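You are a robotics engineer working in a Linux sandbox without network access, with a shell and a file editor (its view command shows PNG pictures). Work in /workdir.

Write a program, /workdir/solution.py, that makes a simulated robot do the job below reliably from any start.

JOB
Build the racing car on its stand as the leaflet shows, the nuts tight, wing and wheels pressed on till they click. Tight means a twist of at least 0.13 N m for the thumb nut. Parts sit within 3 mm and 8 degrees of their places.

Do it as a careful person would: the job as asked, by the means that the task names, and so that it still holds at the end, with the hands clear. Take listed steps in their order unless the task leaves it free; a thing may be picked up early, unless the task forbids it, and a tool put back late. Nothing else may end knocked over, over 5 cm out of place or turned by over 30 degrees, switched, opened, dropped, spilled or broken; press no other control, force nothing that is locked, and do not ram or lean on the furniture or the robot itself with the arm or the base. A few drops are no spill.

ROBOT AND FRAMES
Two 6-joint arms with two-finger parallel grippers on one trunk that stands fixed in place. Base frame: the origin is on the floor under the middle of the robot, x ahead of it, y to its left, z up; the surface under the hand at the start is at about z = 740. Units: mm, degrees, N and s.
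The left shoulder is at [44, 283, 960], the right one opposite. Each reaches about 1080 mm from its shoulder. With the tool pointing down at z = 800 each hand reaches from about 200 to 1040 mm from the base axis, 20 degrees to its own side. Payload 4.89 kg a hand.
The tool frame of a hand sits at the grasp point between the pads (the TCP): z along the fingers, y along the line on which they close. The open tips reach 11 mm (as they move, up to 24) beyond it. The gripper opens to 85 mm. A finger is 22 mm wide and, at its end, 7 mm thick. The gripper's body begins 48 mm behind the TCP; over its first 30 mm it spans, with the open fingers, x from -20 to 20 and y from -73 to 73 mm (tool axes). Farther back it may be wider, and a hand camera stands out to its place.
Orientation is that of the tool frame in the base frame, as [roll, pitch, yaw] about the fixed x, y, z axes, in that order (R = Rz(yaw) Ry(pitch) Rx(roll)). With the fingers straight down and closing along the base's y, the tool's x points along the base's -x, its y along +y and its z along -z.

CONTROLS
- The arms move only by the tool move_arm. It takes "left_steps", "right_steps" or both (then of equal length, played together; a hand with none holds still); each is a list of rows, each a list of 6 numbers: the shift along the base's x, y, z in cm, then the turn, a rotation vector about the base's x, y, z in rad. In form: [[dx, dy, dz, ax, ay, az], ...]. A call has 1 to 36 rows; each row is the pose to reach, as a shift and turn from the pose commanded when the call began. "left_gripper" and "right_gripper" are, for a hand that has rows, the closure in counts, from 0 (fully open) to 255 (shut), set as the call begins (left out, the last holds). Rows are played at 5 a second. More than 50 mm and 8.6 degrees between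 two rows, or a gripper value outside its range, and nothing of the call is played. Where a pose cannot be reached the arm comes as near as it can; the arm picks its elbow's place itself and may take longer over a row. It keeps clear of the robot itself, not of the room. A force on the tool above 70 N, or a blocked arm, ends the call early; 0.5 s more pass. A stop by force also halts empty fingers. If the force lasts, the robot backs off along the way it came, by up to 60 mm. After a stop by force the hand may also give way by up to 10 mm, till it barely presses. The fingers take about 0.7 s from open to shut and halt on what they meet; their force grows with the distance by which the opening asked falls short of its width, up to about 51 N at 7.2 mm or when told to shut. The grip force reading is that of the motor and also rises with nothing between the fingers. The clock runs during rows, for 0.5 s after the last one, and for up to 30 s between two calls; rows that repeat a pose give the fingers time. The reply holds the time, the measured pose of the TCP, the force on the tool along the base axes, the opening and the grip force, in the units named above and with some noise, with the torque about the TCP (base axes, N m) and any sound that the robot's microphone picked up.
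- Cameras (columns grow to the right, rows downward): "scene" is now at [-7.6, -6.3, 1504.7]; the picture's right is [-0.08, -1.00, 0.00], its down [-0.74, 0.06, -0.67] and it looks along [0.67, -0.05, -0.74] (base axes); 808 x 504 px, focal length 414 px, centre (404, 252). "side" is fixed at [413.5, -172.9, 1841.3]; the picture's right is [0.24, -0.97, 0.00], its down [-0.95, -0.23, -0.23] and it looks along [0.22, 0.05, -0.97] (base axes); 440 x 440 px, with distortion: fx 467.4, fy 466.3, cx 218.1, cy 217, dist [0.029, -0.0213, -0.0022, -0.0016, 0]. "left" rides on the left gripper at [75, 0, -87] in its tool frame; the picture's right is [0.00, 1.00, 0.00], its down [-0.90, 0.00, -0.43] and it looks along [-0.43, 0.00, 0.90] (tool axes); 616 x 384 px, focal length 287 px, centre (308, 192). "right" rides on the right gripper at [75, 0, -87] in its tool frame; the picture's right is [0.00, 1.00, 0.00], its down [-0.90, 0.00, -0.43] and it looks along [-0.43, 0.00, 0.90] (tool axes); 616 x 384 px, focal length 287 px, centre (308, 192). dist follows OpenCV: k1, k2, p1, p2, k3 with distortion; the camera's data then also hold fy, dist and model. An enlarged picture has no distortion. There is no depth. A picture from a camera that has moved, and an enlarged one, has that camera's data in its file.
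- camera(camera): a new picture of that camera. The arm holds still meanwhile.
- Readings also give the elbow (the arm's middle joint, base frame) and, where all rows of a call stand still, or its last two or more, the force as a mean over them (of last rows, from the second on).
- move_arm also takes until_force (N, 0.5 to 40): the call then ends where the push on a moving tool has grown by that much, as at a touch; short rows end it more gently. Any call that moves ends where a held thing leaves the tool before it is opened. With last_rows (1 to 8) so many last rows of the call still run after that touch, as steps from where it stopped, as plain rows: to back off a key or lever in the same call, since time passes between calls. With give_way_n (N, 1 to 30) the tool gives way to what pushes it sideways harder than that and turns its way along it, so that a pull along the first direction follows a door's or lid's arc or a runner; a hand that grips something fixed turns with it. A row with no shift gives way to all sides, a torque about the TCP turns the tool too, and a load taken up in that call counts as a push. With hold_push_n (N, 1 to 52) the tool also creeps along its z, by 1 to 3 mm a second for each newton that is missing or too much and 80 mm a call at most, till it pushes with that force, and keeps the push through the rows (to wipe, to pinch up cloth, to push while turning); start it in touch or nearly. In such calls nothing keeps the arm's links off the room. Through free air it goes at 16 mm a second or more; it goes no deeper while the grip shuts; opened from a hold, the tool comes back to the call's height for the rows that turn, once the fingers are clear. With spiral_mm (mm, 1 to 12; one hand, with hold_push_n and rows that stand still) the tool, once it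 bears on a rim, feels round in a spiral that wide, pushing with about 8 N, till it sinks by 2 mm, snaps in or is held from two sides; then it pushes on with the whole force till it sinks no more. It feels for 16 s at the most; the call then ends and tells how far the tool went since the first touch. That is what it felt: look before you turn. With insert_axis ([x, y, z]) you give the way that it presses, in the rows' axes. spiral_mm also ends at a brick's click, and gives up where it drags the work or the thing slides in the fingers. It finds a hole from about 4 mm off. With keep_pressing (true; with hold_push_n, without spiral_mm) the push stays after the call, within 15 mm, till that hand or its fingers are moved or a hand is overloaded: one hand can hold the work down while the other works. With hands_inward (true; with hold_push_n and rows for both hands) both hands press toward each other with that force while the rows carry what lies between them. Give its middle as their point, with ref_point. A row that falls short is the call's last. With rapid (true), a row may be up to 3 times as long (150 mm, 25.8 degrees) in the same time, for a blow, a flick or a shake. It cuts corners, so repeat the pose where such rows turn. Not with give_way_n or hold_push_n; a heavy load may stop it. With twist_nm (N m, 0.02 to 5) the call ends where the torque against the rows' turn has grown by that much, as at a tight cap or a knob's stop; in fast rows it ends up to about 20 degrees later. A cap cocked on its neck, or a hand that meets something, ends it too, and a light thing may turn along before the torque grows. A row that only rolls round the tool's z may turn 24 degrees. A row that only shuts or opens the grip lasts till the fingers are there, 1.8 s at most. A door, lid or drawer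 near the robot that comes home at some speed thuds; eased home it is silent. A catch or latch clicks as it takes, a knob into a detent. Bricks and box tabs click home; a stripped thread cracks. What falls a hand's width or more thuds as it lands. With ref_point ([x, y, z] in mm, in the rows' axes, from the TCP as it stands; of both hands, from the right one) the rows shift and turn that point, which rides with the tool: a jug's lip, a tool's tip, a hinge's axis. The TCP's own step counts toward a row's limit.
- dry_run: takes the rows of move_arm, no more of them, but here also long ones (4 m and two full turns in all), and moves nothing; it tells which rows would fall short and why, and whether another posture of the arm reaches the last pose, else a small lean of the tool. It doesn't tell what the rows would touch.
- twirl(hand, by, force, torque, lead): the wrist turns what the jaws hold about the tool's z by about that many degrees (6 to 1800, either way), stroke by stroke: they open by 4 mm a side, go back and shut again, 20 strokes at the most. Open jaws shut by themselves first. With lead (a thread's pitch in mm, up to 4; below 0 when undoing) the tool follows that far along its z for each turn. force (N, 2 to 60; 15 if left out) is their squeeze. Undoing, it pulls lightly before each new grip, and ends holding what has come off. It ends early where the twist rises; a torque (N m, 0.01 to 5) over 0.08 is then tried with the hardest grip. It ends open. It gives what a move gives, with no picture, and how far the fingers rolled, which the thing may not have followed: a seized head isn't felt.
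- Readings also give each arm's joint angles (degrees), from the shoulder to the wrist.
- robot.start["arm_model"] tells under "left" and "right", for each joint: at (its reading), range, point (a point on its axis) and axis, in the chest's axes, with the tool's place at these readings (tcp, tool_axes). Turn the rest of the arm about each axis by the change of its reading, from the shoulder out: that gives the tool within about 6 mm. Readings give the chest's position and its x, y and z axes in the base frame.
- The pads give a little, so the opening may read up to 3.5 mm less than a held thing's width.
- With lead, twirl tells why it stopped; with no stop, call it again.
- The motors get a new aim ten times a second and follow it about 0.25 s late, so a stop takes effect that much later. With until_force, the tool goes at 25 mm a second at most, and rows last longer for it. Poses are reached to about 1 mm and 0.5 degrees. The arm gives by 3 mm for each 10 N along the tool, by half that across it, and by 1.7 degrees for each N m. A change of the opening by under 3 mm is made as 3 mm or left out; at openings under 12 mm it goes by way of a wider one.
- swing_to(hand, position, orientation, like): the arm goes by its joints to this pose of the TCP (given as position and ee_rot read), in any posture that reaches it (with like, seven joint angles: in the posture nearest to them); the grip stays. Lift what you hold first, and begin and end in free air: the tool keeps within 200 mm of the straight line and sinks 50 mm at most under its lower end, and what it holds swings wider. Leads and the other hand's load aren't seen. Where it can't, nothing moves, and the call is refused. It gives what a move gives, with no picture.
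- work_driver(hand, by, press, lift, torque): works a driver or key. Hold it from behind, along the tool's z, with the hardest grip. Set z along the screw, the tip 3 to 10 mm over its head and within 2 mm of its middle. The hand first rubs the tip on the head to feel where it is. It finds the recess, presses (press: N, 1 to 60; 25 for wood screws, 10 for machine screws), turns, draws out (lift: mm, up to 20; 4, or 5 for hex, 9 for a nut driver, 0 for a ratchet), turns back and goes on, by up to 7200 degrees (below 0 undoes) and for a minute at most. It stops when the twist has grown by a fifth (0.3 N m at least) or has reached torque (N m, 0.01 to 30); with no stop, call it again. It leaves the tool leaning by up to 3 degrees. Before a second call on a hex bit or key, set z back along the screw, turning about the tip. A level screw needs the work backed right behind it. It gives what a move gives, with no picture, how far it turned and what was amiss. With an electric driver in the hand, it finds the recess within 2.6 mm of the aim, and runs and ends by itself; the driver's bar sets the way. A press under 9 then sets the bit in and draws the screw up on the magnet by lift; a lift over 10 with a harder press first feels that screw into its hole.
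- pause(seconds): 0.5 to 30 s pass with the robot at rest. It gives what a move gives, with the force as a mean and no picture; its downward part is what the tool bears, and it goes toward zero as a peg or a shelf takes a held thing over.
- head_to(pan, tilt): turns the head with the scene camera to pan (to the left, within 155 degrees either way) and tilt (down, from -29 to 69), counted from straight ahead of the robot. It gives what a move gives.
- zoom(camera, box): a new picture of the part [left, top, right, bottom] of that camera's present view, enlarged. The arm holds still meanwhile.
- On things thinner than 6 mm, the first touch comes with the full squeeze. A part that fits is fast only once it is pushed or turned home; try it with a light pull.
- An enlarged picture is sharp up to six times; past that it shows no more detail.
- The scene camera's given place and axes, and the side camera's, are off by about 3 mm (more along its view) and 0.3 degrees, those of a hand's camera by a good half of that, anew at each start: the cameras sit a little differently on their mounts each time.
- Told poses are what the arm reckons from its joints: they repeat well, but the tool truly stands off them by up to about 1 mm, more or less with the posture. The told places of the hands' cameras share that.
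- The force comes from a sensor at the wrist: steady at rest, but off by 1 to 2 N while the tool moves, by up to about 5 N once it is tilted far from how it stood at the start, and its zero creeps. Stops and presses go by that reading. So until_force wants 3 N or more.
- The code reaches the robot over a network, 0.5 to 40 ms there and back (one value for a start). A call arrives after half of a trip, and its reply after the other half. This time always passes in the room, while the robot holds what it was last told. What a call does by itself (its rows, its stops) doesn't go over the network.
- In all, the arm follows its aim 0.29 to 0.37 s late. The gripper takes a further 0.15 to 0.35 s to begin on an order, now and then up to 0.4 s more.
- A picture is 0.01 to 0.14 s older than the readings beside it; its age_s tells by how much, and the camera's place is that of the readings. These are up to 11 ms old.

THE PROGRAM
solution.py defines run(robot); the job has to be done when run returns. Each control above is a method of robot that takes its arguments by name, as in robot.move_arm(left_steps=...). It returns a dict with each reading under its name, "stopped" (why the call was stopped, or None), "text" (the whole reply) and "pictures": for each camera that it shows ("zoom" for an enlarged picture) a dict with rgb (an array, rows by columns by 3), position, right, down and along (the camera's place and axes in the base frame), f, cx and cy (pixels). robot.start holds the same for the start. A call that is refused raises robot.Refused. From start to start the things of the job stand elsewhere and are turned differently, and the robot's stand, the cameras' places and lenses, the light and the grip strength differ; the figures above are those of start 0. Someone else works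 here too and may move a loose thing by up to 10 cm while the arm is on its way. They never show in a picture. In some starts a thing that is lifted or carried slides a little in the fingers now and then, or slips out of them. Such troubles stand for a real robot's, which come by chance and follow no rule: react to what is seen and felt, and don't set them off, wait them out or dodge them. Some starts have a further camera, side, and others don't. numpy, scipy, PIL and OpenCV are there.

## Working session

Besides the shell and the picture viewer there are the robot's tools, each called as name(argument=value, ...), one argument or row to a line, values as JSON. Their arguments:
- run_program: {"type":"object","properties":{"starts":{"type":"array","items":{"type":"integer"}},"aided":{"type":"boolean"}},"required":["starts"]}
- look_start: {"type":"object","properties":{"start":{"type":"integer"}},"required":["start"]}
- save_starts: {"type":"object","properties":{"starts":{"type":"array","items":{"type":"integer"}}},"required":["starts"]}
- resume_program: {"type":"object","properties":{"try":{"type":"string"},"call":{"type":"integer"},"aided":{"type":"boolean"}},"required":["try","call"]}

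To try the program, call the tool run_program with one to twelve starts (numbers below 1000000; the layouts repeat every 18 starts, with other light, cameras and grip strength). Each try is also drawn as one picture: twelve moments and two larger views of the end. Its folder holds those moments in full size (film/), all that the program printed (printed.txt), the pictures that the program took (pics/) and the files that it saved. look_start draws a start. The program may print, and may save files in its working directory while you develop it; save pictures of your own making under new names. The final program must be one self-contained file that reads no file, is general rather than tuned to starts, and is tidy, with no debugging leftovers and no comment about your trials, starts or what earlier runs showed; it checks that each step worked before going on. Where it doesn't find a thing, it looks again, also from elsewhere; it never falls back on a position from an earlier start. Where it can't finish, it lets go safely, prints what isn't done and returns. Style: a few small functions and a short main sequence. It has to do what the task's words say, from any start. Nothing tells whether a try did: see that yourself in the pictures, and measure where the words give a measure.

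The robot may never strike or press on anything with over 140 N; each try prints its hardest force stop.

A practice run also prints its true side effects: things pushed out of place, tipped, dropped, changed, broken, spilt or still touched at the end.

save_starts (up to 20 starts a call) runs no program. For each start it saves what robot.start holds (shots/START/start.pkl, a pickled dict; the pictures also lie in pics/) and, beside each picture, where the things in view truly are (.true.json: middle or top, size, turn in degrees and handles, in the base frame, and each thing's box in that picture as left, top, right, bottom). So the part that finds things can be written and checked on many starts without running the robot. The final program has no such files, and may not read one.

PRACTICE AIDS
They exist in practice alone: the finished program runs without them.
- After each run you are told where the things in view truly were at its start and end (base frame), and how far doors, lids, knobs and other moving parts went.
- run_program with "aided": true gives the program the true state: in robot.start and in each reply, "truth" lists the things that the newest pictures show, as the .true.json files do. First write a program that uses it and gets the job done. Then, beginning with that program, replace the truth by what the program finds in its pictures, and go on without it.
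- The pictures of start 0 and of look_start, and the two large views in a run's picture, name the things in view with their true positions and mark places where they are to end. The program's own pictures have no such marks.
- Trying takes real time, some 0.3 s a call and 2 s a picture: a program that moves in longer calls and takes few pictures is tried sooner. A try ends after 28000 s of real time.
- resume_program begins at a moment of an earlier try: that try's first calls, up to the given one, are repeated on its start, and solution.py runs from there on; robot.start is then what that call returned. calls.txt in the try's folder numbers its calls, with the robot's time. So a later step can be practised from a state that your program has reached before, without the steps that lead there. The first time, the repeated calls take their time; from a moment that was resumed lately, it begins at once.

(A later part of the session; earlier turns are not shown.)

```bash
cd /workdir; cat src/e_*.py src/f_*.py
```

```text
# ---------------------------------------------------------------- the parts and their places

ONE_WAY = [np.eye(4)]
TWO_WAYS = [np.eye(4), turn("z", 180)]
UP = np.array([0.0, 0.0, 1.0])


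SIDES, ENDS, BACK = (("x", 90), ("x", -90)), (("y", 90), ("y", -90)), (("x", 180),)


def any_way(axis):
    return [turn(axis, angle) for angle in range(0, 360, 15)]


@dataclass(eq=False)
class Kind:
    """A sort of part."""
    name: str
    model: Model
    colour: str             # the colour by which it is spotted
    twins: list             # turns that make no difference to it
    grips: list             # points to grip, each with the axis along which the fingers close and the width there
    tumbles: tuple          # turns from its usual way to lie to the other ones
    travel: float           # how far it slides into its place
    short: float = 0.0      # how much of that is left to do once it has been led in
    push: float = 3.0       # the force with which it is led in; more would tip the car or twist it in the fingers
    snaps: bool = False     # whether it is pressed home from there before it is let go
    inward: tuple = (0, 0, -1)
    plain: float = 0.5      # the score from which it counts as plainly seen
    count: int = 1
    holder: Model = None    # what it stands in until it is taken

    def on_table(self, turned):
        return shift(z=-apply(turned, self.model.corners)[:, 2].min()) @ turned

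    @cached_property
    def rests(self):
        """Its ways to lie, the usual one first, each as a pose over the table and the yaw after which it repeats."""
        poses = [shift(z=-(self.holder or self.model).low[2]), *(self.on_table(turn(*way)) for way in self.tumbles)]
        return [(pose, 360 // sum((pose @ twin)[2, :3] @ pose[2, :3] > 0.99 for twin in self.twins)) for pose in poses]

    def tumbled(self, pose):
        """By how many degrees a pose is off the usual way to lie."""
        return min(np.degrees(np.arccos(np.clip((pose @ twin)[2, 2], -1, 1))) for twin in self.twins)

    def leaning(self, rest):
        """Poses just over the table, level or on an edge, from which it falls into a rest."""
        yield shift(z=4) @ rest
        corners, middle = apply(rest, self.model.corners), apply(rest, self.model.middle)
        foot = corners[corners[:, 2] < 1] - middle
        for angle, yaw in product((30, 45, 60), range(0, 360, 90)):
            leant = turn("zy", (yaw, angle))
            if apply(leant, foot)[:, 0].max() > 0.2 * np.linalg.norm(apply(leant, foot)[:, ::2], axis=1).max():
                yield shift(z=4) @ self.on_table(leant @ rest)

    @cached_property
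    def holds(self):
        """The ways to hold it: the tool's pose in its frame, the width there, and how poor a hold that is."""
        holds = []
        for rank, (point, axis, width) in enumerate(self.grips):
            for lean, roll, aside, depth in product(range(0, 360, 15), (0, 180), (0, -7, 7), (9, 6, 3.5, 1, -1.5)):
                facing = turn("x", 90 * (axis == "z")) @ turn("zyz", (roll, 180 + lean, 90 * (axis == "x")))
                hold = shift(*point) @ facing @ shift(aside, 0, depth - tip(width))
                covers = depth + (6 - abs(aside) / 2) * abs(np.sin(np.radians(2 * lean))) >= 3.5
                if covers and not collide(self.model, np.eye(4), gripper(round(width + 4)), hold, 1.2):
                    holds.append((hold, width, 2 * (9 - depth) + 2 * abs(aside) + rank))
        return holds


@dataclass(eq=False)
class Thing:
    """A part with its pose. It is `sure` once a hand has seen it there from near by."""
    kind: Kind
    pose: np.ndarray
    sure: bool = False

    @property
    def middle(self):
        return apply(self.pose, self.kind.model.middle)

    def holder(self):
        stands = self.kind.holder and abs(self.pose[2, 3] + self.kind.holder.low[2] - TABLE) < 2.5
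        return [(self.kind.holder, self.pose)] if stands else []


chassis = Kind("chassis", CHASSIS, "dark", ONE_WAY, [((-12, -3.5, 48), "y", 20.1)], (("x", 0),), 3,
               plain=0.35, holder=STAND)
controller = Kind("controller", CONTROLLER, "red", TWO_WAYS, [((0, 0, 13), "y", 25.8), ((0, 0, 13), "x", 29.9)],
                  (SIDES[0], ENDS[0], *BACK), 7, push=5.5)
receiver = Kind("receiver", RECEIVER, "yellow", ONE_WAY, [((0, 0, 12.5), "y", 21.7), ((0, 0, 12.5), "x", 29.7)],
                SIDES + ENDS + BACK, 7, push=5.5)
servo = Kind("servo", SERVO, "purple", ONE_WAY,
             [((0, 0, 19), "y", 15.8), ((0, 0, 16), "x", 33.9), ((0, 0, 8), "x", 33.9)],
             (*SIDES, ("y", 90), ("y", -79)), 7, push=5)
motor = Kind("motor", MOTOR, "green", TWO_WAYS,
             [((0, 0, 21.5), "y", 44), *[((0, y, 13), "x", 26.1) for y in (0, -8, 8)]], SIDES[:1], 11.5)
battery = Kind("battery", BATTERY, "blue", TWO_WAYS,
               [*[((x, 0, 15), "y", 33.8) for x in (0, -28, 28)], ((0, 10, 11), "z", 22)], (SIDES[0], ENDS[0], *BACK),
               7, push=5.5)
strap = Kind("strap", STRAP, "orange", TWO_WAYS,
             [*[((x, 0, 11.5), "y", 11.6) for x in (0, -12, 12)], ((0, 0, 1.6), "y", 16), ((0, 3, 7.25), "z", 14.5)],
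             (("x", 101), *BACK), 11, push=4.5)
nut = Kind("thumb nut", NUT, "yellow", any_way("z"), [((0, 0, z), "y", 18.9) for z in (7, 5)], (SIDES[0], *BACK), 8,
           short=3.7, push=4, count=2)
aerial = Kind("aerial", AERIAL, "pink", any_way("z"), [((0, 0, 104), "y", 4.4), ((0, 0, 27), "y", 9.8)],
              (("x", 91.5),), 16, plain=0.35, holder=BLOCK)
wing = Kind("wing", WING, "white", ONE_WAY, [((0, 0, 12.5), "y", 9.7), *[((5.3, y, 6), "x", 44.6) for y in (0, -30, 30)]],
            SIDES + ENDS[:1] + BACK, 10.2, short=2, snaps=True)
bumper = Kind("bumper", BUMPER, "grey", TWO_WAYS,
              [*[((0, y, 13), "x", 20) for y in (0, -36.5, 36.5)], ((4, 0, 8.2), "z", 16.4)], ENDS[:1], 23, short=16.5)
wheel = Kind("wheel", WHEEL, "dark", any_way("y"), [((0, 0, 0), "x", 55.4)], (("x", 0), *SIDES), 15,
             short=4, push=5, snaps=True, inward=(0, 1, 0), count=4, holder=RACK)
# The easiest to tell come first, so that what they cover is not taken for one of the others.
KINDS = (wheel, battery, strap, wing, servo, motor, controller, aerial, receiver, nut, bumper)

# The leaflet's steps, with the seats in the chassis's frame.
STEPS = [(controller, shift(28, -25, 43)), (receiver, shift(-12, -25, 43)), (servo, shift(-56, -25, 43)),
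         (motor, shift(70, 0, 44.5)), (battery, shift(-14, 24, 43)), (strap, shift(-14, 24, 65)),
         *[(nut, shift(x, y, 68.2)) for x, y in STUDS],
         (aerial, shift(69, -37, 43)), (wing, shift(124, 0, 89.8)), (bumper, shift(-128, 0, 43)),
         *[(wheel, shift(x, s * 67.4, 56) @ turn("z", 90 + s * 90)) for x in (100, -100) for s in BOTH]]


# ---------------------------------------------------------------- the bench and the ways over it

class Bench:
    """All that is known of the work place."""

    def __init__(self, robot):
        self.robot, self.head = robot, Camera(robot, "scene")
        self.hands = Hand(robot, "left"), Hand(robot, "right")
        self.eye = None                     # the pose of the head's camera
        self.car = self.stand = None        # the chassis, and its pose when it is in its place
        self.fixtures = []                  # models and poses of what stays where it is
        self.loose, self.refuted = [], []   # parts on the table; sightings that were wrong
        self.fitted = []                    # kinds and seats of the parts on the car
        self.handled = set()                # the kinds of which a part may have tumbled
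        self.tried = []                     # kinds and hands of the attempts that have gone wrong

    def other(self, hand):
        return self.hands[hand is self.hands[0]]

    def place(self, kind, seat):
        return (self.stand if kind is chassis else self.car.pose) @ seat

    def leave(self, thing):
        """Notes that a thing has left a hand; it has to be looked at again before it is taken."""
        thing.sure = False
        if thing is not self.car:
            self.loose.append(thing)

    def misplaced(self, slack, angle):
        """Whether the car has slid along its stand by more than the slack, or has left its bed between the cheeks."""
        along, *across = (inverse(self.stand) @ self.car.pose)[:3, 3]
        return abs(along) > slack or np.linalg.norm(across) > 2 or apart(self.stand, self.car.pose)[1] > angle

    def strapped(self):
        """Whether the car can be lifted by its strap."""
        return [kind for kind, _ in self.fitted].count(nut) == nut.count

    def occupied(self, seat):
        return any(apart(seat, taken)[0] < 1 for _, taken in self.fitted)

    def shapes(self, without=None):
        """The models and poses of everything but the hands, what they hold, and one thing."""
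        held = [without, *(hand.load for hand in self.hands)]
        things = [thing for thing in (self.car, *self.loose) if thing and thing not in held]
        return (self.fixtures + [(thing.kind.model, thing.pose) for thing in things]
                + [shape for thing in self.loose for shape in thing.holder()]
                + [(kind.model, self.car.pose @ seat) for kind, seat in self.fitted])

    def blockers(self, without=None):
        """What may hide a thing from a camera."""
        shapes = [shape for shape in self.shapes(without) if shape[0] not in (RACK, BLOCK)]
        return shapes + [shape for hand in self.hands for shape in hand.shapes()]

    def obstacles(self, hand, without=None):
        """What a hand must keep clear of. The other hand counts if it is at work; otherwise it makes room."""
        other = self.other(hand)
        busy = other.load or other.way_out is not None
        return self.shapes(without) + ([*other.shapes(), (BULK, other.pose)] if busy else [])

    def missing(self, kind):
        known = [thing.kind for thing in (*self.loose, *(hand.load for hand in self.hands)) if thing]
        return kind.count - (known + [fitted for fitted, _ in self.fitted]).count(kind)


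def free(hand, tool, opening, obstacles, margin, carried=None):
    """Whether a hand can be at a pose; `carried` is the model of its load and the tool's pose in that model's frame."""
    joints = posture(hand.sign, tool)
    moving = [(gripper(round(opening)), tool), (BULK, tool)]
    if joints is None or joints[0][:, 2].min() < TABLE + 75:
        return False
    if min(apply(pose, model.corners)[:, 2].min() for model, pose in moving) < TABLE + 1.2:
        return False
    if carried:
        moving.append((carried[0], tool @ inverse(carried[1])))
    for model, pose in obstacles:
        if any(collide(*shape, model, pose, margin) for shape in moving):
            return False
        if model.reach > 55 and model.distance(apply(inverse(pose), joints[0])).min() < 62:
            return False
    return True


def free_line(hand, start, goal, opening, obstacles, margin, carried=None):
    poses = straight(hand.sign, start, goal, 10 + 2 * margin)
    return poses is not None and all(free(hand, pose, opening, obstacles, margin, carried) for pose in poses)


def strain(hand, tool):
    """How awkward a pose is for an arm; upright, near and with the wrist in mid range is easiest."""
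    joints = posture(hand.sign, tool) if tool[2, 2] < -0.45 else None
    if joints is None:
        return np.inf
    stretch = np.linalg.norm(joints[0][2] - (60, 420 * hand.sign, 960))
    return np.degrees(np.arccos(min(-tool[2, 2], 1))) + 0.03 * abs(joints[1]) + 0.03 * stretch


def route(bench, hand, goal, opening):
    """Poses that lead up, across and down to the goal, clear of everything."""
    carried = (hand.load.kind.model, hand.hold) if hand.load else None
    obstacles, width = bench.obstacles(hand), hand.opening if hand.load else opening

    def raised(tool, height):
        shapes = [(gripper(0), tool), (BULK, tool), *([(carried[0], tool @ inverse(carried[1]))] if carried else [])]
        return shift(z=max(0, TABLE + height - min(apply(pose, model.corners)[:, 2].min() for model, pose in shapes))) @ tool

    beside = [shift(x, y * hand.sign) @ goal for x, y in ((-20, 150), (-20, -150), (-200, 0))]
    detours = [], *([pose] for pose in beside), [shift(520, 150 * hand.sign, TABLE + 330) @ DOWN]
    for detour, height in product(detours, (70, 105, 140, 180, 230, 300)):
        corners = [hand.aim, *(raised(pose, height) for pose in (hand.aim, *detour, goal)), goal]
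        legs = list(zip(corners, corners[1:], [1, *[12] * (len(detour) + 1), 1]))
        legs = [leg for leg in legs if max(apart(*leg[:2])) > 0.01]
        if all(free_line(hand, start, end, width, obstacles, margin, carried) for start, end, margin in legs):
            return [pose for start, end, _ in legs for pose in straight(hand.sign, start, end, 45) + [end]] or [goal]
    raise Trouble(f"the {hand.side} arm finds no free way")


def park(bench, hand):
    """Takes an idle hand out of the other's way and out of the head's view."""
    home = shift(400, 520 * hand.sign, TABLE + 360) @ DOWN
    if not hand.load and hand.way_out is None and apart(hand.aim, home)[0] > 20:
        hand.follow(route(bench, hand, home, hand.opening))


def travel(bench, hand, goal, opening=None):
    park(bench, bench.other(hand))
    hand.draw_back()
    hand.follow(route(bench, hand, goal, max(hand.opening, opening or 0)), opening)


@dataclass
class Grasp:
    """A way to take a thing and to put it down again."""
    hand: Hand
    hold: np.ndarray        # the tool's pose in the thing's frame
    width: float
    tool: np.ndarray        # the tool's pose as it grips
    way_out: np.ndarray     # its pose before and after that
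    goal: np.ndarray        # the thing's pose at the end


def way_out(hand, tool, opening, obstacles, carried=None):
    """A free pose that lies a straight move away from a pose among things, or None."""
    level = unit(tool[:3, 2] * (-1, -1, 0))
    for way in (UP, -tool[:3, 2], level + 0.12 * UP)[:1 if tool[2, 2] < -0.99 else 3]:
        goal = shift(*55 * way) @ tool
        if free_line(hand, tool, goal, opening, obstacles, 1.5, carried):
            return goal
    return None


def outward(kind, pose, distance):
    """The pose of a part that stands this far out of its place."""
    return pose @ shift(*-distance * np.array(kind.inward))


def arrival(hand, kind, hold, width, goal, obstacles, seated):
    """The goal, turned as suits the arm, if a part so held can be brought there and let go; otherwise None."""
    for pose in sorted((goal @ twin for twin in kind.twins), key=lambda pose: strain(hand, pose @ hold)):
        end, hover = pose @ hold, shift(z=30) @ pose @ hold
        if strain(hand, end) == np.inf or seated and kind is nut and np.abs(hold[:2, 2:]).max() > 0.01:
            break
        if seated:
            end = outward(kind, pose, 0 if kind.snaps else kind.short) @ hold
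            hover = outward(kind, pose, kind.travel + 12) @ hold
        if (free(hand, end, width + 4, obstacles, 1.5) and way_out(hand, end, width + 4, obstacles) is not None
                and free_line(hand, hover, shift(z=30) @ hover, width, obstacles, 1.5, (kind.model, hold))):
            return pose
    return None


def plan_grasp(bench, thing, goals, hands, seated=False):
    """The easiest grasp with which a thing gets to the first of the goals that can be had, or None."""
    kind, options = thing.kind, []
    for hand, (index, (hold, _, poorness)), twin in product(hands, enumerate(kind.holds), kind.twins):
        tool = thing.pose @ twin @ hold
        options.append((poorness + strain(hand, tool) + 25 * bench.tried.count((kind, hand)), hand, index, tool))
    options = sorted((option for option in options if option[0] < np.inf), key=lambda option: option[0])
    obstacles = {hand: bench.obstacles(hand, thing) for hand in hands}
    # A thing lifts freely off what it stands in or leans against.
    untouched = {hand: [shape for shape in obstacles[hand] if not collide(kind.model, thing.pose, *shape, 2)]
                 for hand in hands}

    @cache
    def exit_pose(rank):
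        _, hand, index, tool = options[rank]
        hold, width, _ = kind.holds[index]
        if free(hand, tool, width + 8, obstacles[hand], 2) and free(hand, tool, width, [], 0):
            return way_out(hand, tool, width + 8, untouched[hand], (kind.model, hold))
        return None

    for wish in goals:
        best, least, endings = None, np.inf, {}
        for rank, (cost, hand, index, tool) in enumerate(options):
            hold, width, _ = kind.holds[index]
            if cost + 20 >= least or not seated and exit_pose(rank) is None:
                continue
            if (hand, index) not in endings:
                endings[hand, index] = arrival(hand, kind, hold, width, wish, obstacles[hand], seated)
            goal = endings[hand, index]
            if goal is not None and cost + strain(hand, goal @ hold) < least and exit_pose(rank) is not None:
                best, least = Grasp(hand, hold, width, tool, exit_pose(rank), goal), cost + strain(hand, goal @ hold)
        if best:
            return best
    return None


def viewpoint(bench, thing, earlier=()):
    """The hand and the pose of its tool from which a thing shows best, well to the side of the earlier views."""
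    model, options = thing.kind.model, []
    points, shapes = apply(thing.pose, model.points[::len(model.points) // 40 + 1]), bench.shapes(thing)
    hands = [hand for hand in bench.hands if not hand.load and hand.way_out is None]
    for yaw, lean in product(range(0, 360, 30), (10, -5, -20, -35)):
        tool = turn("yz", (lean, yaw)) @ DOWN
        eye = thing.middle - (tool @ CAMERA)[:3, 2] * (190 + model.reach)
        tool = shift(*eye - (tool @ CAMERA)[:3, 3]) @ tool
        hidden = np.any([shape.hides(apply(inverse(pose), eye), apply(inverse(pose), points)) for shape, pose in shapes
                         if shape not in (RACK, BLOCK)], axis=0)
        # Only a slanting look at one of a wheel's faces tells which way round it stands.
        edge_on = max(0, 0.45 - abs((tool @ CAMERA)[:3, 2] @ thing.pose[:3, 1])) if thing.kind is wheel else 0
        same = any(view.pose[:3, 2] @ (tool @ CAMERA)[:3, 2] > 0.85 for view in earlier)
        cost = 150 * (hidden.mean() + edge_on + same)
        options += [(cost + strain(hand, tool) + 0.05 * apart(hand.aim, tool)[1] + 0.02 * apart(hand.aim, tool)[0],
                     hand, tool) for hand in hands]
    for cost, hand, tool in sorted(options, key=lambda option: option[0]):
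        if cost < np.inf and free_line(hand, tool, shift(z=40) @ tool, WIDEST, bench.obstacles(hand), 15):
            return hand, tool
    raise Trouble(f"no hand can get a look at the {thing.kind.name}")
```

```bash
cd /workdir; cat src/g_*.py
```

```text
# ---------------------------------------------------------------- finding things

def find_car(bench):
    """Finds the chassis with the head's camera, sets both hands' cameras up over it and measures it."""
    for hand in bench.hands:
        park(bench, hand)
    told = bench.head.first
    bench.eye = shift(*told["position"])
    bench.eye[:3, :3] = Rotation.from_matrix(np.c_[told["right"], told["down"], told["along"]]).as_matrix()
    scene = bench.head.snap(bench.eye)
    rests = [(np.eye(4), 360)]
    sightings = [recognise([scene], CHASSIS, "dark", (x, y, TABLE), rests, 50)
                 for x, y, _ in colour_spots(scene, "dark", 50, 90, 10)]
    for _, seed in ranked(sightings)[:3]:
        poses = [pose for hand in bench.hands if (pose := meet_car(bench, hand, seed)) is not None]
        if len(poses) == 2:
            break
    else:
        raise Trouble("the chassis was not found")
    bench.stand, bench.car = poses[1], Thing(chassis, poses[1], True)
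    seen = measure([scene], CHASSIS, bench.stand, (5, 5, 0, 0, 0, 0.3))[0]
    bench.eye = scene.pose = bench.stand @ inverse(seen) @ bench.eye
    leaflet = likeness(scene.behind([(CHASSIS, bench.stand)]), LEAFLET, "white", [bench.stand], 150)[0][1]
    leaflet = bench.stand @ shift(y=(inverse(bench.stand) @ leaflet)[1, 3])
    bench.fixtures = [(STAND, bench.stand), (LEAFLET, measure([scene], LEAFLET, leaflet, (0, 15, 0, 0, 0, 0))[0])]


def meet_car(bench, hand, seed):
    """The pose of the chassis as a hand sees it near the seed, or None."""
    travel(bench, hand, shift(*seed[:2, 3] - (20, 0), TABLE + 220) @ DOWN, WIDEST)
    view, = hand.look(None)
    hand.calibrate()
    view, = hand.look(None)
    view = view.behind(hand.shapes())
    score, pose = recognise([view], CHASSIS, "dark", seed[:3, 3], [(np.eye(4), 360)], 50)
    pose = measure([view], CHASSIS, pose, (2, 2, 1, 0, 0, 1))[0]
    return pose if score > 0.45 else None


def head_views(bench):
    """Enlarged views from the head of all the table round the stand."""
    for hand in bench.hands:
        park(bench, hand)
    tiles = [[(x + dx, y + dy, 20) for dx in (-190, 190) for dy in (-250, 250)]
             for x in (-160, 140) for y in (-190, 190)]
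    return [bench.head.snap(bench.eye, apply(bench.stand, tile)) for tile in tiles]


def clashes(bench, thing, pose):
    """Whether a thing at this pose would lie inside something else."""
    return any(collide(thing.kind.model, pose, model, where, -6 if model in (STAND, LEAFLET, CHASSIS) else -2)
               or model.reach < 80 and apart(pose, where)[0] < 8
               for model, where in bench.shapes(thing) if model not in (RACK, BLOCK))


def spot(bench, views, kind, rests):
    """Adds the best sightings of a kind to the loose things, as far as some are missing."""
    sightings, blockers = [], bench.blockers()
    height, size = apply(rests[0][0], kind.model.middle)[2], int(np.clip(kind.model.reach, 24, 45))
    for view in (view.behind(blockers) for view in views):
        sightings += [recognise([view], kind.model, kind.colour, (x, y, TABLE), rests, 0.5 * kind.model.reach + 6)
                      for x, y, _ in colour_spots(view, kind.colour, height, size, kind.count + 4)]
    for score, pose in ranked(sightings):
        thing = Thing(kind, pose)
        near = np.abs(thing.middle - bench.stand[:3, 3]).max() < 520
        wrong = any(other.kind is kind and np.linalg.norm(other.middle - thing.middle) < 20 for other in bench.refuted)
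        if score > 0.8 * kind.plain and near and not wrong and bench.missing(kind) and not clashes(bench, thing, pose):
            bench.loose.append(thing)


def look_at(bench, thing, earlier=()):
    """A close view of a thing from the best side that has not been tried."""
    hand, tool = viewpoint(bench, thing, earlier)
    travel(bench, hand, tool, WIDEST)
    view, = hand.look(around(thing.middle, thing.kind.model.reach + 35))
    return view.behind(bench.blockers(thing))


def confirm(bench, thing):
    """Has a hand measure a loose thing, and forgets it if it is not there.

    A thing that may have tumbled, or that is hard to make out, is looked at from more than one side.
    """
    kind, handled = thing.kind, thing.kind in bench.handled
    looks, rests = (kind.model, kind.colour), kind.rests if handled else kind.rests[:1]
    views, matches = [look_at(bench, thing)] if handled else [], []
    slack = 110 if kind is chassis else 30
    while len(views) < 3 and (not matches or 0.2 < matches[0][0] < kind.plain + 0.1):
        views.insert(0, look_at(bench, thing, views))
        latest = views[:1 + handled]
        matches = ranked([*matches, recognise(latest, *looks, (*thing.middle[:2], TABLE), rests, slack),
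                          verdict(latest, *looks, thing.pose)])
    if handled and kind is not chassis and matches[0][0] < kind.plain + 0.1:
        score, pose = recognise_askew(views[:2], *looks, thing.pose, slack)
        if not clashes(bench, thing, pose) and apply(pose, kind.model.corners)[:, 2].min() > TABLE - 3:
            matches = ranked([*matches, (score - 0.03, pose)])
    if matches[0][0] > kind.plain:
        thing.pose, thing.sure = matches[0][1], True
    elif thing is bench.car:
        raise Trouble("the chassis cannot be found")
    else:
        bench.loose.remove(thing)
        bench.refuted.append(thing)


def inspect(bench):
    """Has a hand look at each thing whose pose is in doubt."""
    while doubtful := [thing for thing in (bench.car, *bench.loose) if not thing.sure]:
        confirm(bench, max(doubtful, key=lambda thing: (thing.kind is aerial, -thing.middle[1])))


def take_stock(bench, views):
    """Looks for all that is missing in these views; returns whether everything is accounted for."""
    for tumbled in (False, True):
        for _ in range(3):
            for kind in KINDS:
                if bench.missing(kind) and (kind in bench.handled or not tumbled):
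                    spot(bench, views, kind, kind.rests[1:] if tumbled else kind.rests[:1])
            refuted = len(bench.refuted)
            inspect(bench)
            if len(bench.refuted) == refuted:
                break
    return not any(map(bench.missing, KINDS))


def sweep(bench):
    """Whole views from the hands, one after the other, that take in the table round the stand."""
    for (x, y, yaw), side in product(((-30, 170, -90), (-260, 80, 0), (60, 300, 0), (-200, 300, 0)), BOTH):
        hand = bench.hands[side < 0]
        tool = shift(*bench.stand[:2, 3] + (x, y * side), TABLE + 200) @ turn("z", yaw * side) @ DOWN
        if not hand.load and free(hand, tool, WIDEST, bench.obstacles(hand), 15):
            travel(bench, hand, tool, WIDEST)
            yield hand.look(None)


def survey(bench, most=None):
    """Looks from one place after another until everything is accounted for; returns whether it is."""
    bench.refuted.clear()
    return any(take_stock(bench, views) for views in chain([head_views(bench)], islice(sweep(bench), most)))


def search_car(bench, kind):
    """Looks from two sides for a part that may have fallen on the car."""
    views = []
    while len(views) < 2 and bench.missing(kind):
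        views.append(look_at(bench, bench.car, views))
        alike = [shape for shape in views[-1].blockers if any(solid.colour == kind.colour for solid in shape[0].solids)]
        for point in colour_spots(views[-1].behind(alike), kind.colour, 60, 30, 6):
            if bench.missing(kind) and (np.abs(apply(inverse(bench.car.pose), point)[:2]) < (160, 80)).all():
                bench.loose.append(Thing(kind, shift(*point - kind.model.middle)))
                inspect(bench)


def search(bench, kind):
    """The loose things of a kind; any that is missing is looked for in all ways to lie, on the table and the car."""
    inspect(bench)
    if bench.missing(kind):
        bench.handled.add(kind)
        survey(bench, 0)
        search_car(bench, kind)
    if bench.missing(kind):
        survey(bench)
    if things := [thing for thing in bench.loose if thing.kind is kind]:
        return things
    raise Trouble(f"the {kind.name} cannot be found")


def sight_load(hand, views):
    """Measures how the hand holds its load."""
    views, pivot = [view.behind(hand.shapes()) for view in views], hand.pose @ shift(z=tip(hand.width) - 5)
    model, known = hand.load.kind.model, hand.pose @ inverse(hand.hold)
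    pose, share = measure(views, model, known, (1, 0.4, 0.3, 0.3, 1, 0.3), pivot)
    slid, better = measure(views, model, known, (4, 0.5, 4, 0.5, 6, 0.5), pivot)
    if better > share + 0.03 and max(apart(slid, pose)) > 2:
        pose, share = measure(views, model, slid, (1, 0.4, 1, 0.3, 2, 0.3), pivot)
    hand.hold = inverse(pose) @ hand.pose
    return share


def sight_car(bench, hand, *frames):
    """Measures the chassis anew, and the hand's load; returns the views."""
    views = [view.behind(bench.blockers()) for view in hand.look(*frames)]
    if hand.load is not bench.car:
        pose, share = measure(views, CHASSIS, bench.car.pose, (3, 1, 0.7, 0.1, 0.1, 0.8))
        if share < 0.35:
            pose = measure(views, CHASSIS, bench.car.pose, (9, 2, 0.7, 0.1, 0.1, 1.5))[0]
            pose, share = measure(views, CHASSIS, pose, (1, 1, 0.7, 0.1, 0.1, 0.5))
        tilted, better = measure(views, CHASSIS, pose, (1, 1, 1.5, 2, 2, 0.7))
        if better > share + 0.02 and apart(tilted, pose)[1] > 0.9:
            pose, share = tilted, better
        if share < 0.25:
            raise Trouble("the car is not where it should be")
        bench.car.pose = pose
    if hand.load:
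        sight_load(hand, views)
    return views


def free_spots(bench, kind, ways, most):
    """Poses in which a thing can be left on bare table: so many for each of these ways to lie, the handiest first."""
    view = bench.head.snap(bench.eye).behind(bench.blockers())
    wood = view.from_above(coloured(view.rgb, "wood"), TABLE_GRID) > 0.5
    # The table's front face looks like more table top.
    wood = cv2.medianBlur(np.uint8(wood & np.roll(wood, 12, axis=1)), 5)
    room = 3 * cv2.distanceTransform(wood, cv2.DIST_L2, 5)
    shapes, margin = bench.shapes() + [(CHASSIS, bench.stand)], 20 if kind is chassis else 32
    places = sorted(product(range(-380, 40, 20), range(-320, 321, 20)), key=lambda p: np.hypot(p[0] + 150, 0.8 * p[1]))

    def roomy(pose):
        cells = np.int32((apply(pose, kind.model.points)[:, :2] - TABLE_GRID[0, 0, :2]) / 3)
        cells = np.clip(cells, 0, np.array(room.shape[::-1]) - 1)
        return (room[cells[:, 1], cells[:, 0]].min() > margin - 8
                and not any(collide(kind.model, pose, *shape, margin) for shape in shapes))

    for way in ways:
        poses = (shift(*bench.stand[:2, 3] + place, TABLE) @ turn("z", yaw) @ way
                 for place, yaw in product(places, (0, 90, -90, 180, 45, -45, 135, -135)))
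        yield from islice(filter(roomy, poses), most)
```

```bash
cd /workdir; cat src/h_*.py
```

```text
# ---------------------------------------------------------------- taking and putting

def lies_as_known(bench, hand, thing):
    """Takes a last look before a grasp and corrects the thing's pose; False if it has moved or gone."""
    kind = thing.kind
    view, = hand.look(around(thing.middle, kind.model.reach + 15))
    view = view.behind(bench.blockers(thing))
    if len(view.visible(kind.model, thing.pose)) < 0.4 * len(view.behind([]).visible(kind.model, thing.pose)):
        return True
    score, pose = verdict([view], kind.model, kind.colour, thing.pose)
    distance, angle = apart(pose, thing.pose)
    if score < 0.94 * kind.plain or distance > 3.5 or angle > 6:
        return False
    thing.pose = pose
    return True


def pick(bench, thing, grasp):
    """Takes a thing and draws it clear."""
    hand, planned = grasp.hand, thing.pose
    bench.handled.add(thing.kind)
    travel(bench, hand, grasp.way_out, grasp.width + 8)
    thing.sure = lies_as_known(bench, hand, thing)
    if not thing.sure:
        raise Trouble(f"the {thing.kind.name} is no longer where it was")
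    motion = thing.pose @ inverse(planned)
    hand.way_out, hand.width = motion @ grasp.way_out, grasp.width
    hand.move(hand.way_out)
    blocked = hand.feel(motion @ grasp.tool, 6, 4)
    if not blocked:
        hand.grip(0)
    if blocked or not hand.holds():
        thing.sure = False
        hand.grip(grasp.width + 8)
        raise Trouble(f"the fingers missed the {thing.kind.name}")
    bench.fixtures += thing.holder()
    bench.loose = [other for other in bench.loose if other is not thing]
    hand.load, hand.hold = thing, grasp.hold @ shift(*(inverse(motion @ grasp.tool) @ hand.pose)[:3, 3] * (1, 0, 1))
    hand.draw_back()


def let_go(bench, hand):
    """Opens the fingers a little and draws them back."""
    hand.load.pose, opening = hand.carried().pose, max(hand.opening, hand.width + 4)
    leave = way_out(hand, hand.aim, opening, bench.obstacles(hand))
    hand.load, hand.way_out = None, shift(z=55) @ hand.aim if leave is None else leave
    hand.grip(opening)
    hand.draw_back()


def put_down(bench, hand, goal):
    """Stands the hand's load on the table."""
    thing = hand.load
    travel(bench, hand, shift(z=30) @ goal @ hand.hold)
    sight_load(hand, hand.look(None))
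    hand.way_out = hand.aim
    hand.move(shift(z=5) @ goal @ hand.hold)
    hand.feel(shift(z=-1.5) @ goal @ hand.hold, 3, 1)
    bench.leave(thing)
    let_go(bench, hand)
    thing.pose = goal


def plan_move(bench, thing):
    """A grasp that takes a thing to a free spot on the table, the right way up or nearer to that; or None."""
    kind = thing.kind
    rests = sorted((rest for rest, _ in kind.rests[bool(kind.holder):]), key=kind.tumbled)
    better = [rest for rest in rests if kind.tumbled(rest) < kind.tumbled(thing.pose) - 30]
    ways = [way for rest in better for way in (rest, *kind.leaning(rest))]
    same = max(rests, key=lambda rest: max((rest @ twin)[2, :3] @ thing.pose[2, :3] for twin in kind.twins))
    goals = chain(free_spots(bench, kind, ways, 16) if ways else [], free_spots(bench, kind, [same], 32))
    return plan_grasp(bench, thing, goals, [hand for hand in bench.hands if not hand.load])


def set_aside(bench, thing):
    """Moves a thing to a free spot; returns False if it cannot be got at."""
    for hand in bench.hands:
        park(bench, hand)
    grasp = plan_move(bench, thing)
    if grasp:
        pick(bench, thing, grasp)
        put_down(bench, grasp.hand, grasp.goal)
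    return bool(grasp)


def fetch(bench, kind, seat):
    """Takes a part in a grip with which it can go into its seat; returns the hand and the seat, turned to suit."""
    hands = [hand for hand in bench.hands if not hand.load and (kind is not wheel or hand.sign * seat[1, 3] > 0)]
    for _ in range(4):
        things = sorted(search(bench, kind), key=lambda thing: -hands[0].sign * thing.middle[1])
        for thing in things:
            if grasp := plan_grasp(bench, thing, [bench.place(kind, seat)], hands, seated=True):
                pick(bench, thing, grasp)
                return grasp.hand, inverse(bench.car.pose) @ grasp.goal
        neighbours = [other for other in bench.loose if other not in things and not other.holder()
                      and collide(other.kind.model, other.pose, kind.model, things[0].pose, 45)]
        if not any(set_aside(bench, thing) for thing in (*things, *neighbours)):
            break
    raise Trouble(f"the {kind.name} cannot be got at")


def off_seat(bench, hand, seat):
    """How far the hand's load stands out of its seat, and its offset to the side."""
    kind = hand.load.kind
    offset = (inverse(bench.place(kind, seat)) @ hand.carried().pose)[:3, 3]
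    return -offset @ kind.inward, offset - offset @ kind.inward * np.array(kind.inward)


def insert(bench, hand, seat):
    """Leads the hand's load into its seat. Where it meets the rim, it feels round the spot at which it got deepest."""
    kind = hand.load.kind
    way, across = bench.place(kind, seat)[:3, :3] @ kind.inward, np.linalg.svd([kind.inward])[2][1:].T
    travel(bench, hand, outward(kind, bench.place(kind, seat), kind.travel + 12) @ hand.hold)
    hand.way_out = hand.aim
    centre, least, misses = np.zeros(3), kind.travel, 0
    for _ in range(30):
        sight_car(bench, hand, None, around(hand.carried().middle, kind.model.reach + 12))
        if bench.strapped() and bench.misplaced(25, 2.5):
            raise Trouble("the car stands askew")
        hand.idle_force = hand.force
        aside = centre + 0.35 * np.sqrt(misses) * across @ (np.cos(2.4 * misses), np.sin(2.4 * misses))
        hand.bring(outward(kind, bench.place(kind, seat), kind.travel + 2.5) @ shift(*aside))
        hand.feel(shift(*way * (off_seat(bench, hand, seat)[0] - kind.short + 0.3)) @ hand.aim, kind.push, 1)
        left, aside = off_seat(bench, hand, seat)
        if left < kind.short + 2:
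            return
        centre, least, misses = (aside, left, 0) if left < least - 0.4 else (centre, least, misses + 1)
        hand.move(shift(*way * (left - kind.travel - 8)) @ hand.aim, 4)
    raise Trouble(f"the {kind.name} does not go in")


# ---------------------------------------------------------------- fastening

def screw_down(bench, hand, seat):
    """Turns the nut that the hand holds down its stud; returns whether it got tight."""
    centred = shift(z=3.5 + tip(hand.width)) @ turn("z", heading(hand.hold) + 180) @ DOWN
    distance, angle = apart(hand.hold, centred)
    if distance > 1.2 or angle > 2.5:
        hand.grip(hand.width + 6)
        play(bench.robot, {hand: [outward(nut, bench.car.pose @ seat, nut.short) @ centred] * 3})
    upright, rolled = outward(nut, bench.car.pose @ seat, 1.5) @ centred, 0
    for _ in range(9):
        reply = bench.robot.twirl(hand=hand.side, by=720, force=15, torque=0.22, lead=0.7)
        hand.read(reply)
        hand.aim, rolled = hand.pose, rolled + reply["fingers rolled"]
        if reply["stopped"] and "twist" not in reply["stopped"]:
            break
        if reply["stopped"] and rolled > 1400:
            return True
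        play(bench.robot, {hand: [upright] * 2})
    return False


def brace(bench, helper, kind, seat):
    """Sets a hand's shut fingers on the car to hold it down against a push on this seat; returns the way they push.

    The front gearbox balances a push on the wing. The strap's rib keeps the car between the cheeks of its stand, which
    take a push on a wheel.
    """
    lean = turn("x", -22 * helper.sign)
    if kind is wing:
        spot = shift(-97, 0, 67.4) @ lean @ DOWN @ shift(0, -7.5 * helper.sign)
    else:
        spot = shift(-14 - 0.16 * seat[0, 3], 24, 79.5) @ lean @ turn("z", -90 * helper.sign) @ DOWN @ shift(-10)
    touch = bench.car.pose @ spot @ shift(z=-tip(0))
    way = -UP if kind is wing else touch[:3, 2]
    travel(bench, helper, shift(*-60 * way) @ touch, 0)
    helper.way_out = helper.aim
    if helper.feel(shift(*-6 * way) @ touch, 5, 4):
        raise Trouble(f"the {helper.side} hand met something over the car")
    helper.look()
    helper.idle_force = helper.force
    helper.feel(shift(*0.5 * way) @ touch, 3, 1)
    return way


def push_with(bench, ways, force):
    """Moves both hands by as much as their arms give, so that each pushes along its way with this force alone."""
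    paths = {}
    for hand, way in ways.items():
        lacking, along = force * way + hand.force - hand.idle_force, hand.aim[:3, 2]
        step = 0.15 * (lacking + along * (along @ lacking))
        paths[hand] = [shift(*step - way * max(step @ way - 2, 0)) @ hand.aim] * 3
    play(bench.robot, paths)


def press_home(bench, hand, seat):
    """Presses the hand's load on till it clicks, while the other hand pushes as hard to keep the car on its stand."""
    kind, helper = hand.load.kind, bench.other(hand)
    ways = {hand: (bench.car.pose @ seat)[:3, :3] @ kind.inward, helper: brace(bench, helper, kind, seat)}
    helper.clicked, starts = False, {each: each.pose for each in ways}
    for force in (4, 4, 5, *range(6, 58, 3)):
        push_with(bench, ways, force)
        strayed = any(apart(each.pose, starts[each])[0] > 9 for each in ways)
        if helper.clicked or strayed:
            break
    home = helper.clicked or not strayed and off_seat(bench, hand, seat)[0] < 2
    for share in (1, 0.5, *[0] * 8):
        push_with(bench, ways, share * force * (not strayed))
        if all(np.linalg.norm(each.force - each.idle_force) < 2.2 for each in ways):
            break
    helper.move(shift(*-5 * ways[helper]) @ helper.aim, 3)
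    if not home:
        raise Trouble(f"the {kind.name} does not click home")


def shows_seated(bench, kind, seat, views, least):
    """Whether the views show a part in its seat, with at least this score."""
    place = bench.car.pose @ seat
    views = [view.behind(shape for shape in view.blockers if shape[0] is not kind.model) for view in views]
    score, pose = verdict(views, kind.model, kind.colour, place, (0.5, 0.5, 3, 3, 3, 2))
    move, spin = gap(place, pose)
    tilt = np.degrees(np.linalg.norm(np.cross(spin, place[:3, :3] @ kind.inward)))
    return score > least and np.linalg.norm(move) < 3 and tilt < 6


def sits(bench, kind, seat, hand=None):
    """Whether a part is seen in its seat: from where the hand is, or else from the two best sides."""
    thing = Thing(kind, bench.car.pose @ seat)
    if hand is None:
        hand, tool = viewpoint(bench, thing)
        travel(bench, hand, tool, WIDEST)
    if shows_seated(bench, kind, seat, sight_car(bench, hand, None, around(thing.middle, kind.model.reach + 15))[1:], 0.4):
        return True
    first = look_at(bench, thing)
    return shows_seated(bench, kind, seat, [first, look_at(bench, thing, [first])], 0.3)


def fit(bench, kind, seat):
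    """Does one step of the leaflet, as far as it is still to do, and checks it."""
    hand, tight = None, True
    if not bench.occupied(seat):
        if bench.strapped() and bench.misplaced(12, 1.6):
            straighten(bench)
        hand, seat = fetch(bench, kind, seat)
        insert(bench, hand, seat)
        if kind.snaps:
            press_home(bench, hand, seat)
        if kind is nut:
            tight = screw_down(bench, hand, seat)
        bench.fitted.append((kind, seat))
        let_go(bench, hand)
        bench.other(hand).draw_back()
    if not sits(bench, *bench.fitted[-1], hand):
        bench.fitted.pop()
        raise Trouble(f"the {kind.name} does not sit in its place")
    if not tight:
        raise Hopeless("the thumb nut does not get tight")


def straighten(bench):
    """Sets the car back by its strap's rib to where it stood, if the work has shifted it."""
    hand, hold = bench.hands[1], shift(-14, 24, 71 + tip(11.6)) @ DOWN
    for _ in range(5):
        travel(bench, hand, shift(z=60) @ bench.car.pose @ hold, 22)
        sight_car(bench, hand, None)
        if not bench.misplaced(1.2, 1.2):
            return
        hand.way_out = hand.aim
        if not hand.feel(bench.car.pose @ hold, 5, 4):
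            hand.grip(0)
            lift = shift(z=4 * bench.misplaced(np.inf, 1.2))
            hand.move(lift @ hand.aim, 1)
            hand.move(lift @ bench.stand @ hold, 1)
            hand.move(bench.stand @ hold, 1)
            bench.car.pose, hand.way_out = bench.stand, shift(z=60) @ hand.aim
            hand.grip(22)
        hand.draw_back()
    raise Trouble("the car does not sit straight on its stand")


def recover(bench):
    """After a mishap, brings both hands clear and empty."""
    for hand in bench.hands:
        if hand.load and not hand.holds():
            hand.load.pose = shift(*(hand.carried().middle - hand.load.middle)[:2]) @ hand.load.pose
            bench.leave(hand.load)
            hand.load = None
        elif hand.load:
            bench.tried.append((hand.load.kind, hand))
    for hand in sorted(bench.hands, key=lambda hand: hand.load is not None):
        hand.draw_back()
        if hand.load:
            kind = hand.load.kind
            spots = free_spots(bench, kind, [rest for rest, _ in kind.rests[bool(kind.holder):]], 16)
            goals = (arrival(hand, kind, hand.hold, hand.width, spot, bench.obstacles(hand), False) for spot in spots)
            goal = next((goal for goal in goals if goal is not None), None)
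            if goal is None:
                raise Trouble(f"there is no room to put the {kind.name} down")
            put_down(bench, hand, goal)


def persist(bench, job, *details):
    """Does a job, and after a mishap tidies up and begins it again."""
    for attempt in range(8):
        try:
            if attempt:
                recover(bench)
            return job(bench, *details)
        except (Trouble, bench.robot.Refused) as trouble:
            reason = str(trouble)
            print(f"Setback: {reason}.")
    raise Hopeless(reason)


def crowding(bench):
    """The loose things under the car's place or right beside it."""
    return [thing for thing in bench.loose
            if collide(thing.kind.model, thing.pose, CHASSIS, shift(z=-40) @ bench.stand, 20)]


def clear_stand(bench):
    """Finds all parts, and lifts the chassis off if some lie so far under it that no hand gets at them."""
    inspect(bench)
    if bench.car.holder():
        complete = survey(bench, 4)
        for hand in bench.hands:
            park(bench, hand)
        if complete and all(plan_move(bench, thing) for thing in crowding(bench)):
            return
        if not set_aside(bench, bench.car):
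            raise Trouble("the chassis cannot be lifted")
    survey(bench)
    while any(set_aside(bench, thing) for thing in crowding(bench)):
        inspect(bench)


def seat_chassis(bench):
    """Puts the chassis on its stand, unless it is there."""
    inspect(bench)
    if not bench.misplaced(5, 1.5):
        return
    grasp = plan_grasp(bench, bench.car, [bench.stand], bench.hands, seated=True)
    if not grasp:
        raise Trouble("the chassis cannot be got at")
    pick(bench, bench.car, grasp)
    insert(bench, grasp.hand, np.eye(4))
    let_go(bench, grasp.hand)
    sight_car(bench, grasp.hand, None)


def unseated(bench):
    """Looks the whole car over; gives the steps whose parts are no longer in their seats."""
    first = look_at(bench, bench.car)
    views = first, look_at(bench, bench.car, [first])
    doubtful = [step for step in bench.fitted if not any(shows_seated(bench, *step, [view], 0.45) for view in views)]
    return [step for step in doubtful if not sits(bench, *step)]


def stand_back(bench):
    recover(bench)
    for hand in bench.hands:
        park(bench, hand)


def run(robot):
    bench, steps = Bench(robot), list(STEPS)
    try:
        persist(bench, find_car)
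        persist(bench, clear_stand)
        persist(bench, seat_chassis)
        while steps:
            persist(bench, fit, *steps[0])
            steps.pop(0)
        persist(bench, straighten)
        if steps := persist(bench, unseated):
            raise Hopeless("not every part has stayed in its place")
        print("The car is built.")
    except Hopeless as reason:
        print(f"Stopped because {reason}. Not done: {', '.join(kind.name for kind, _ in steps) or 'centring the car'}.")
    with suppress(Hopeless):
        persist(bench, stand_back)
```

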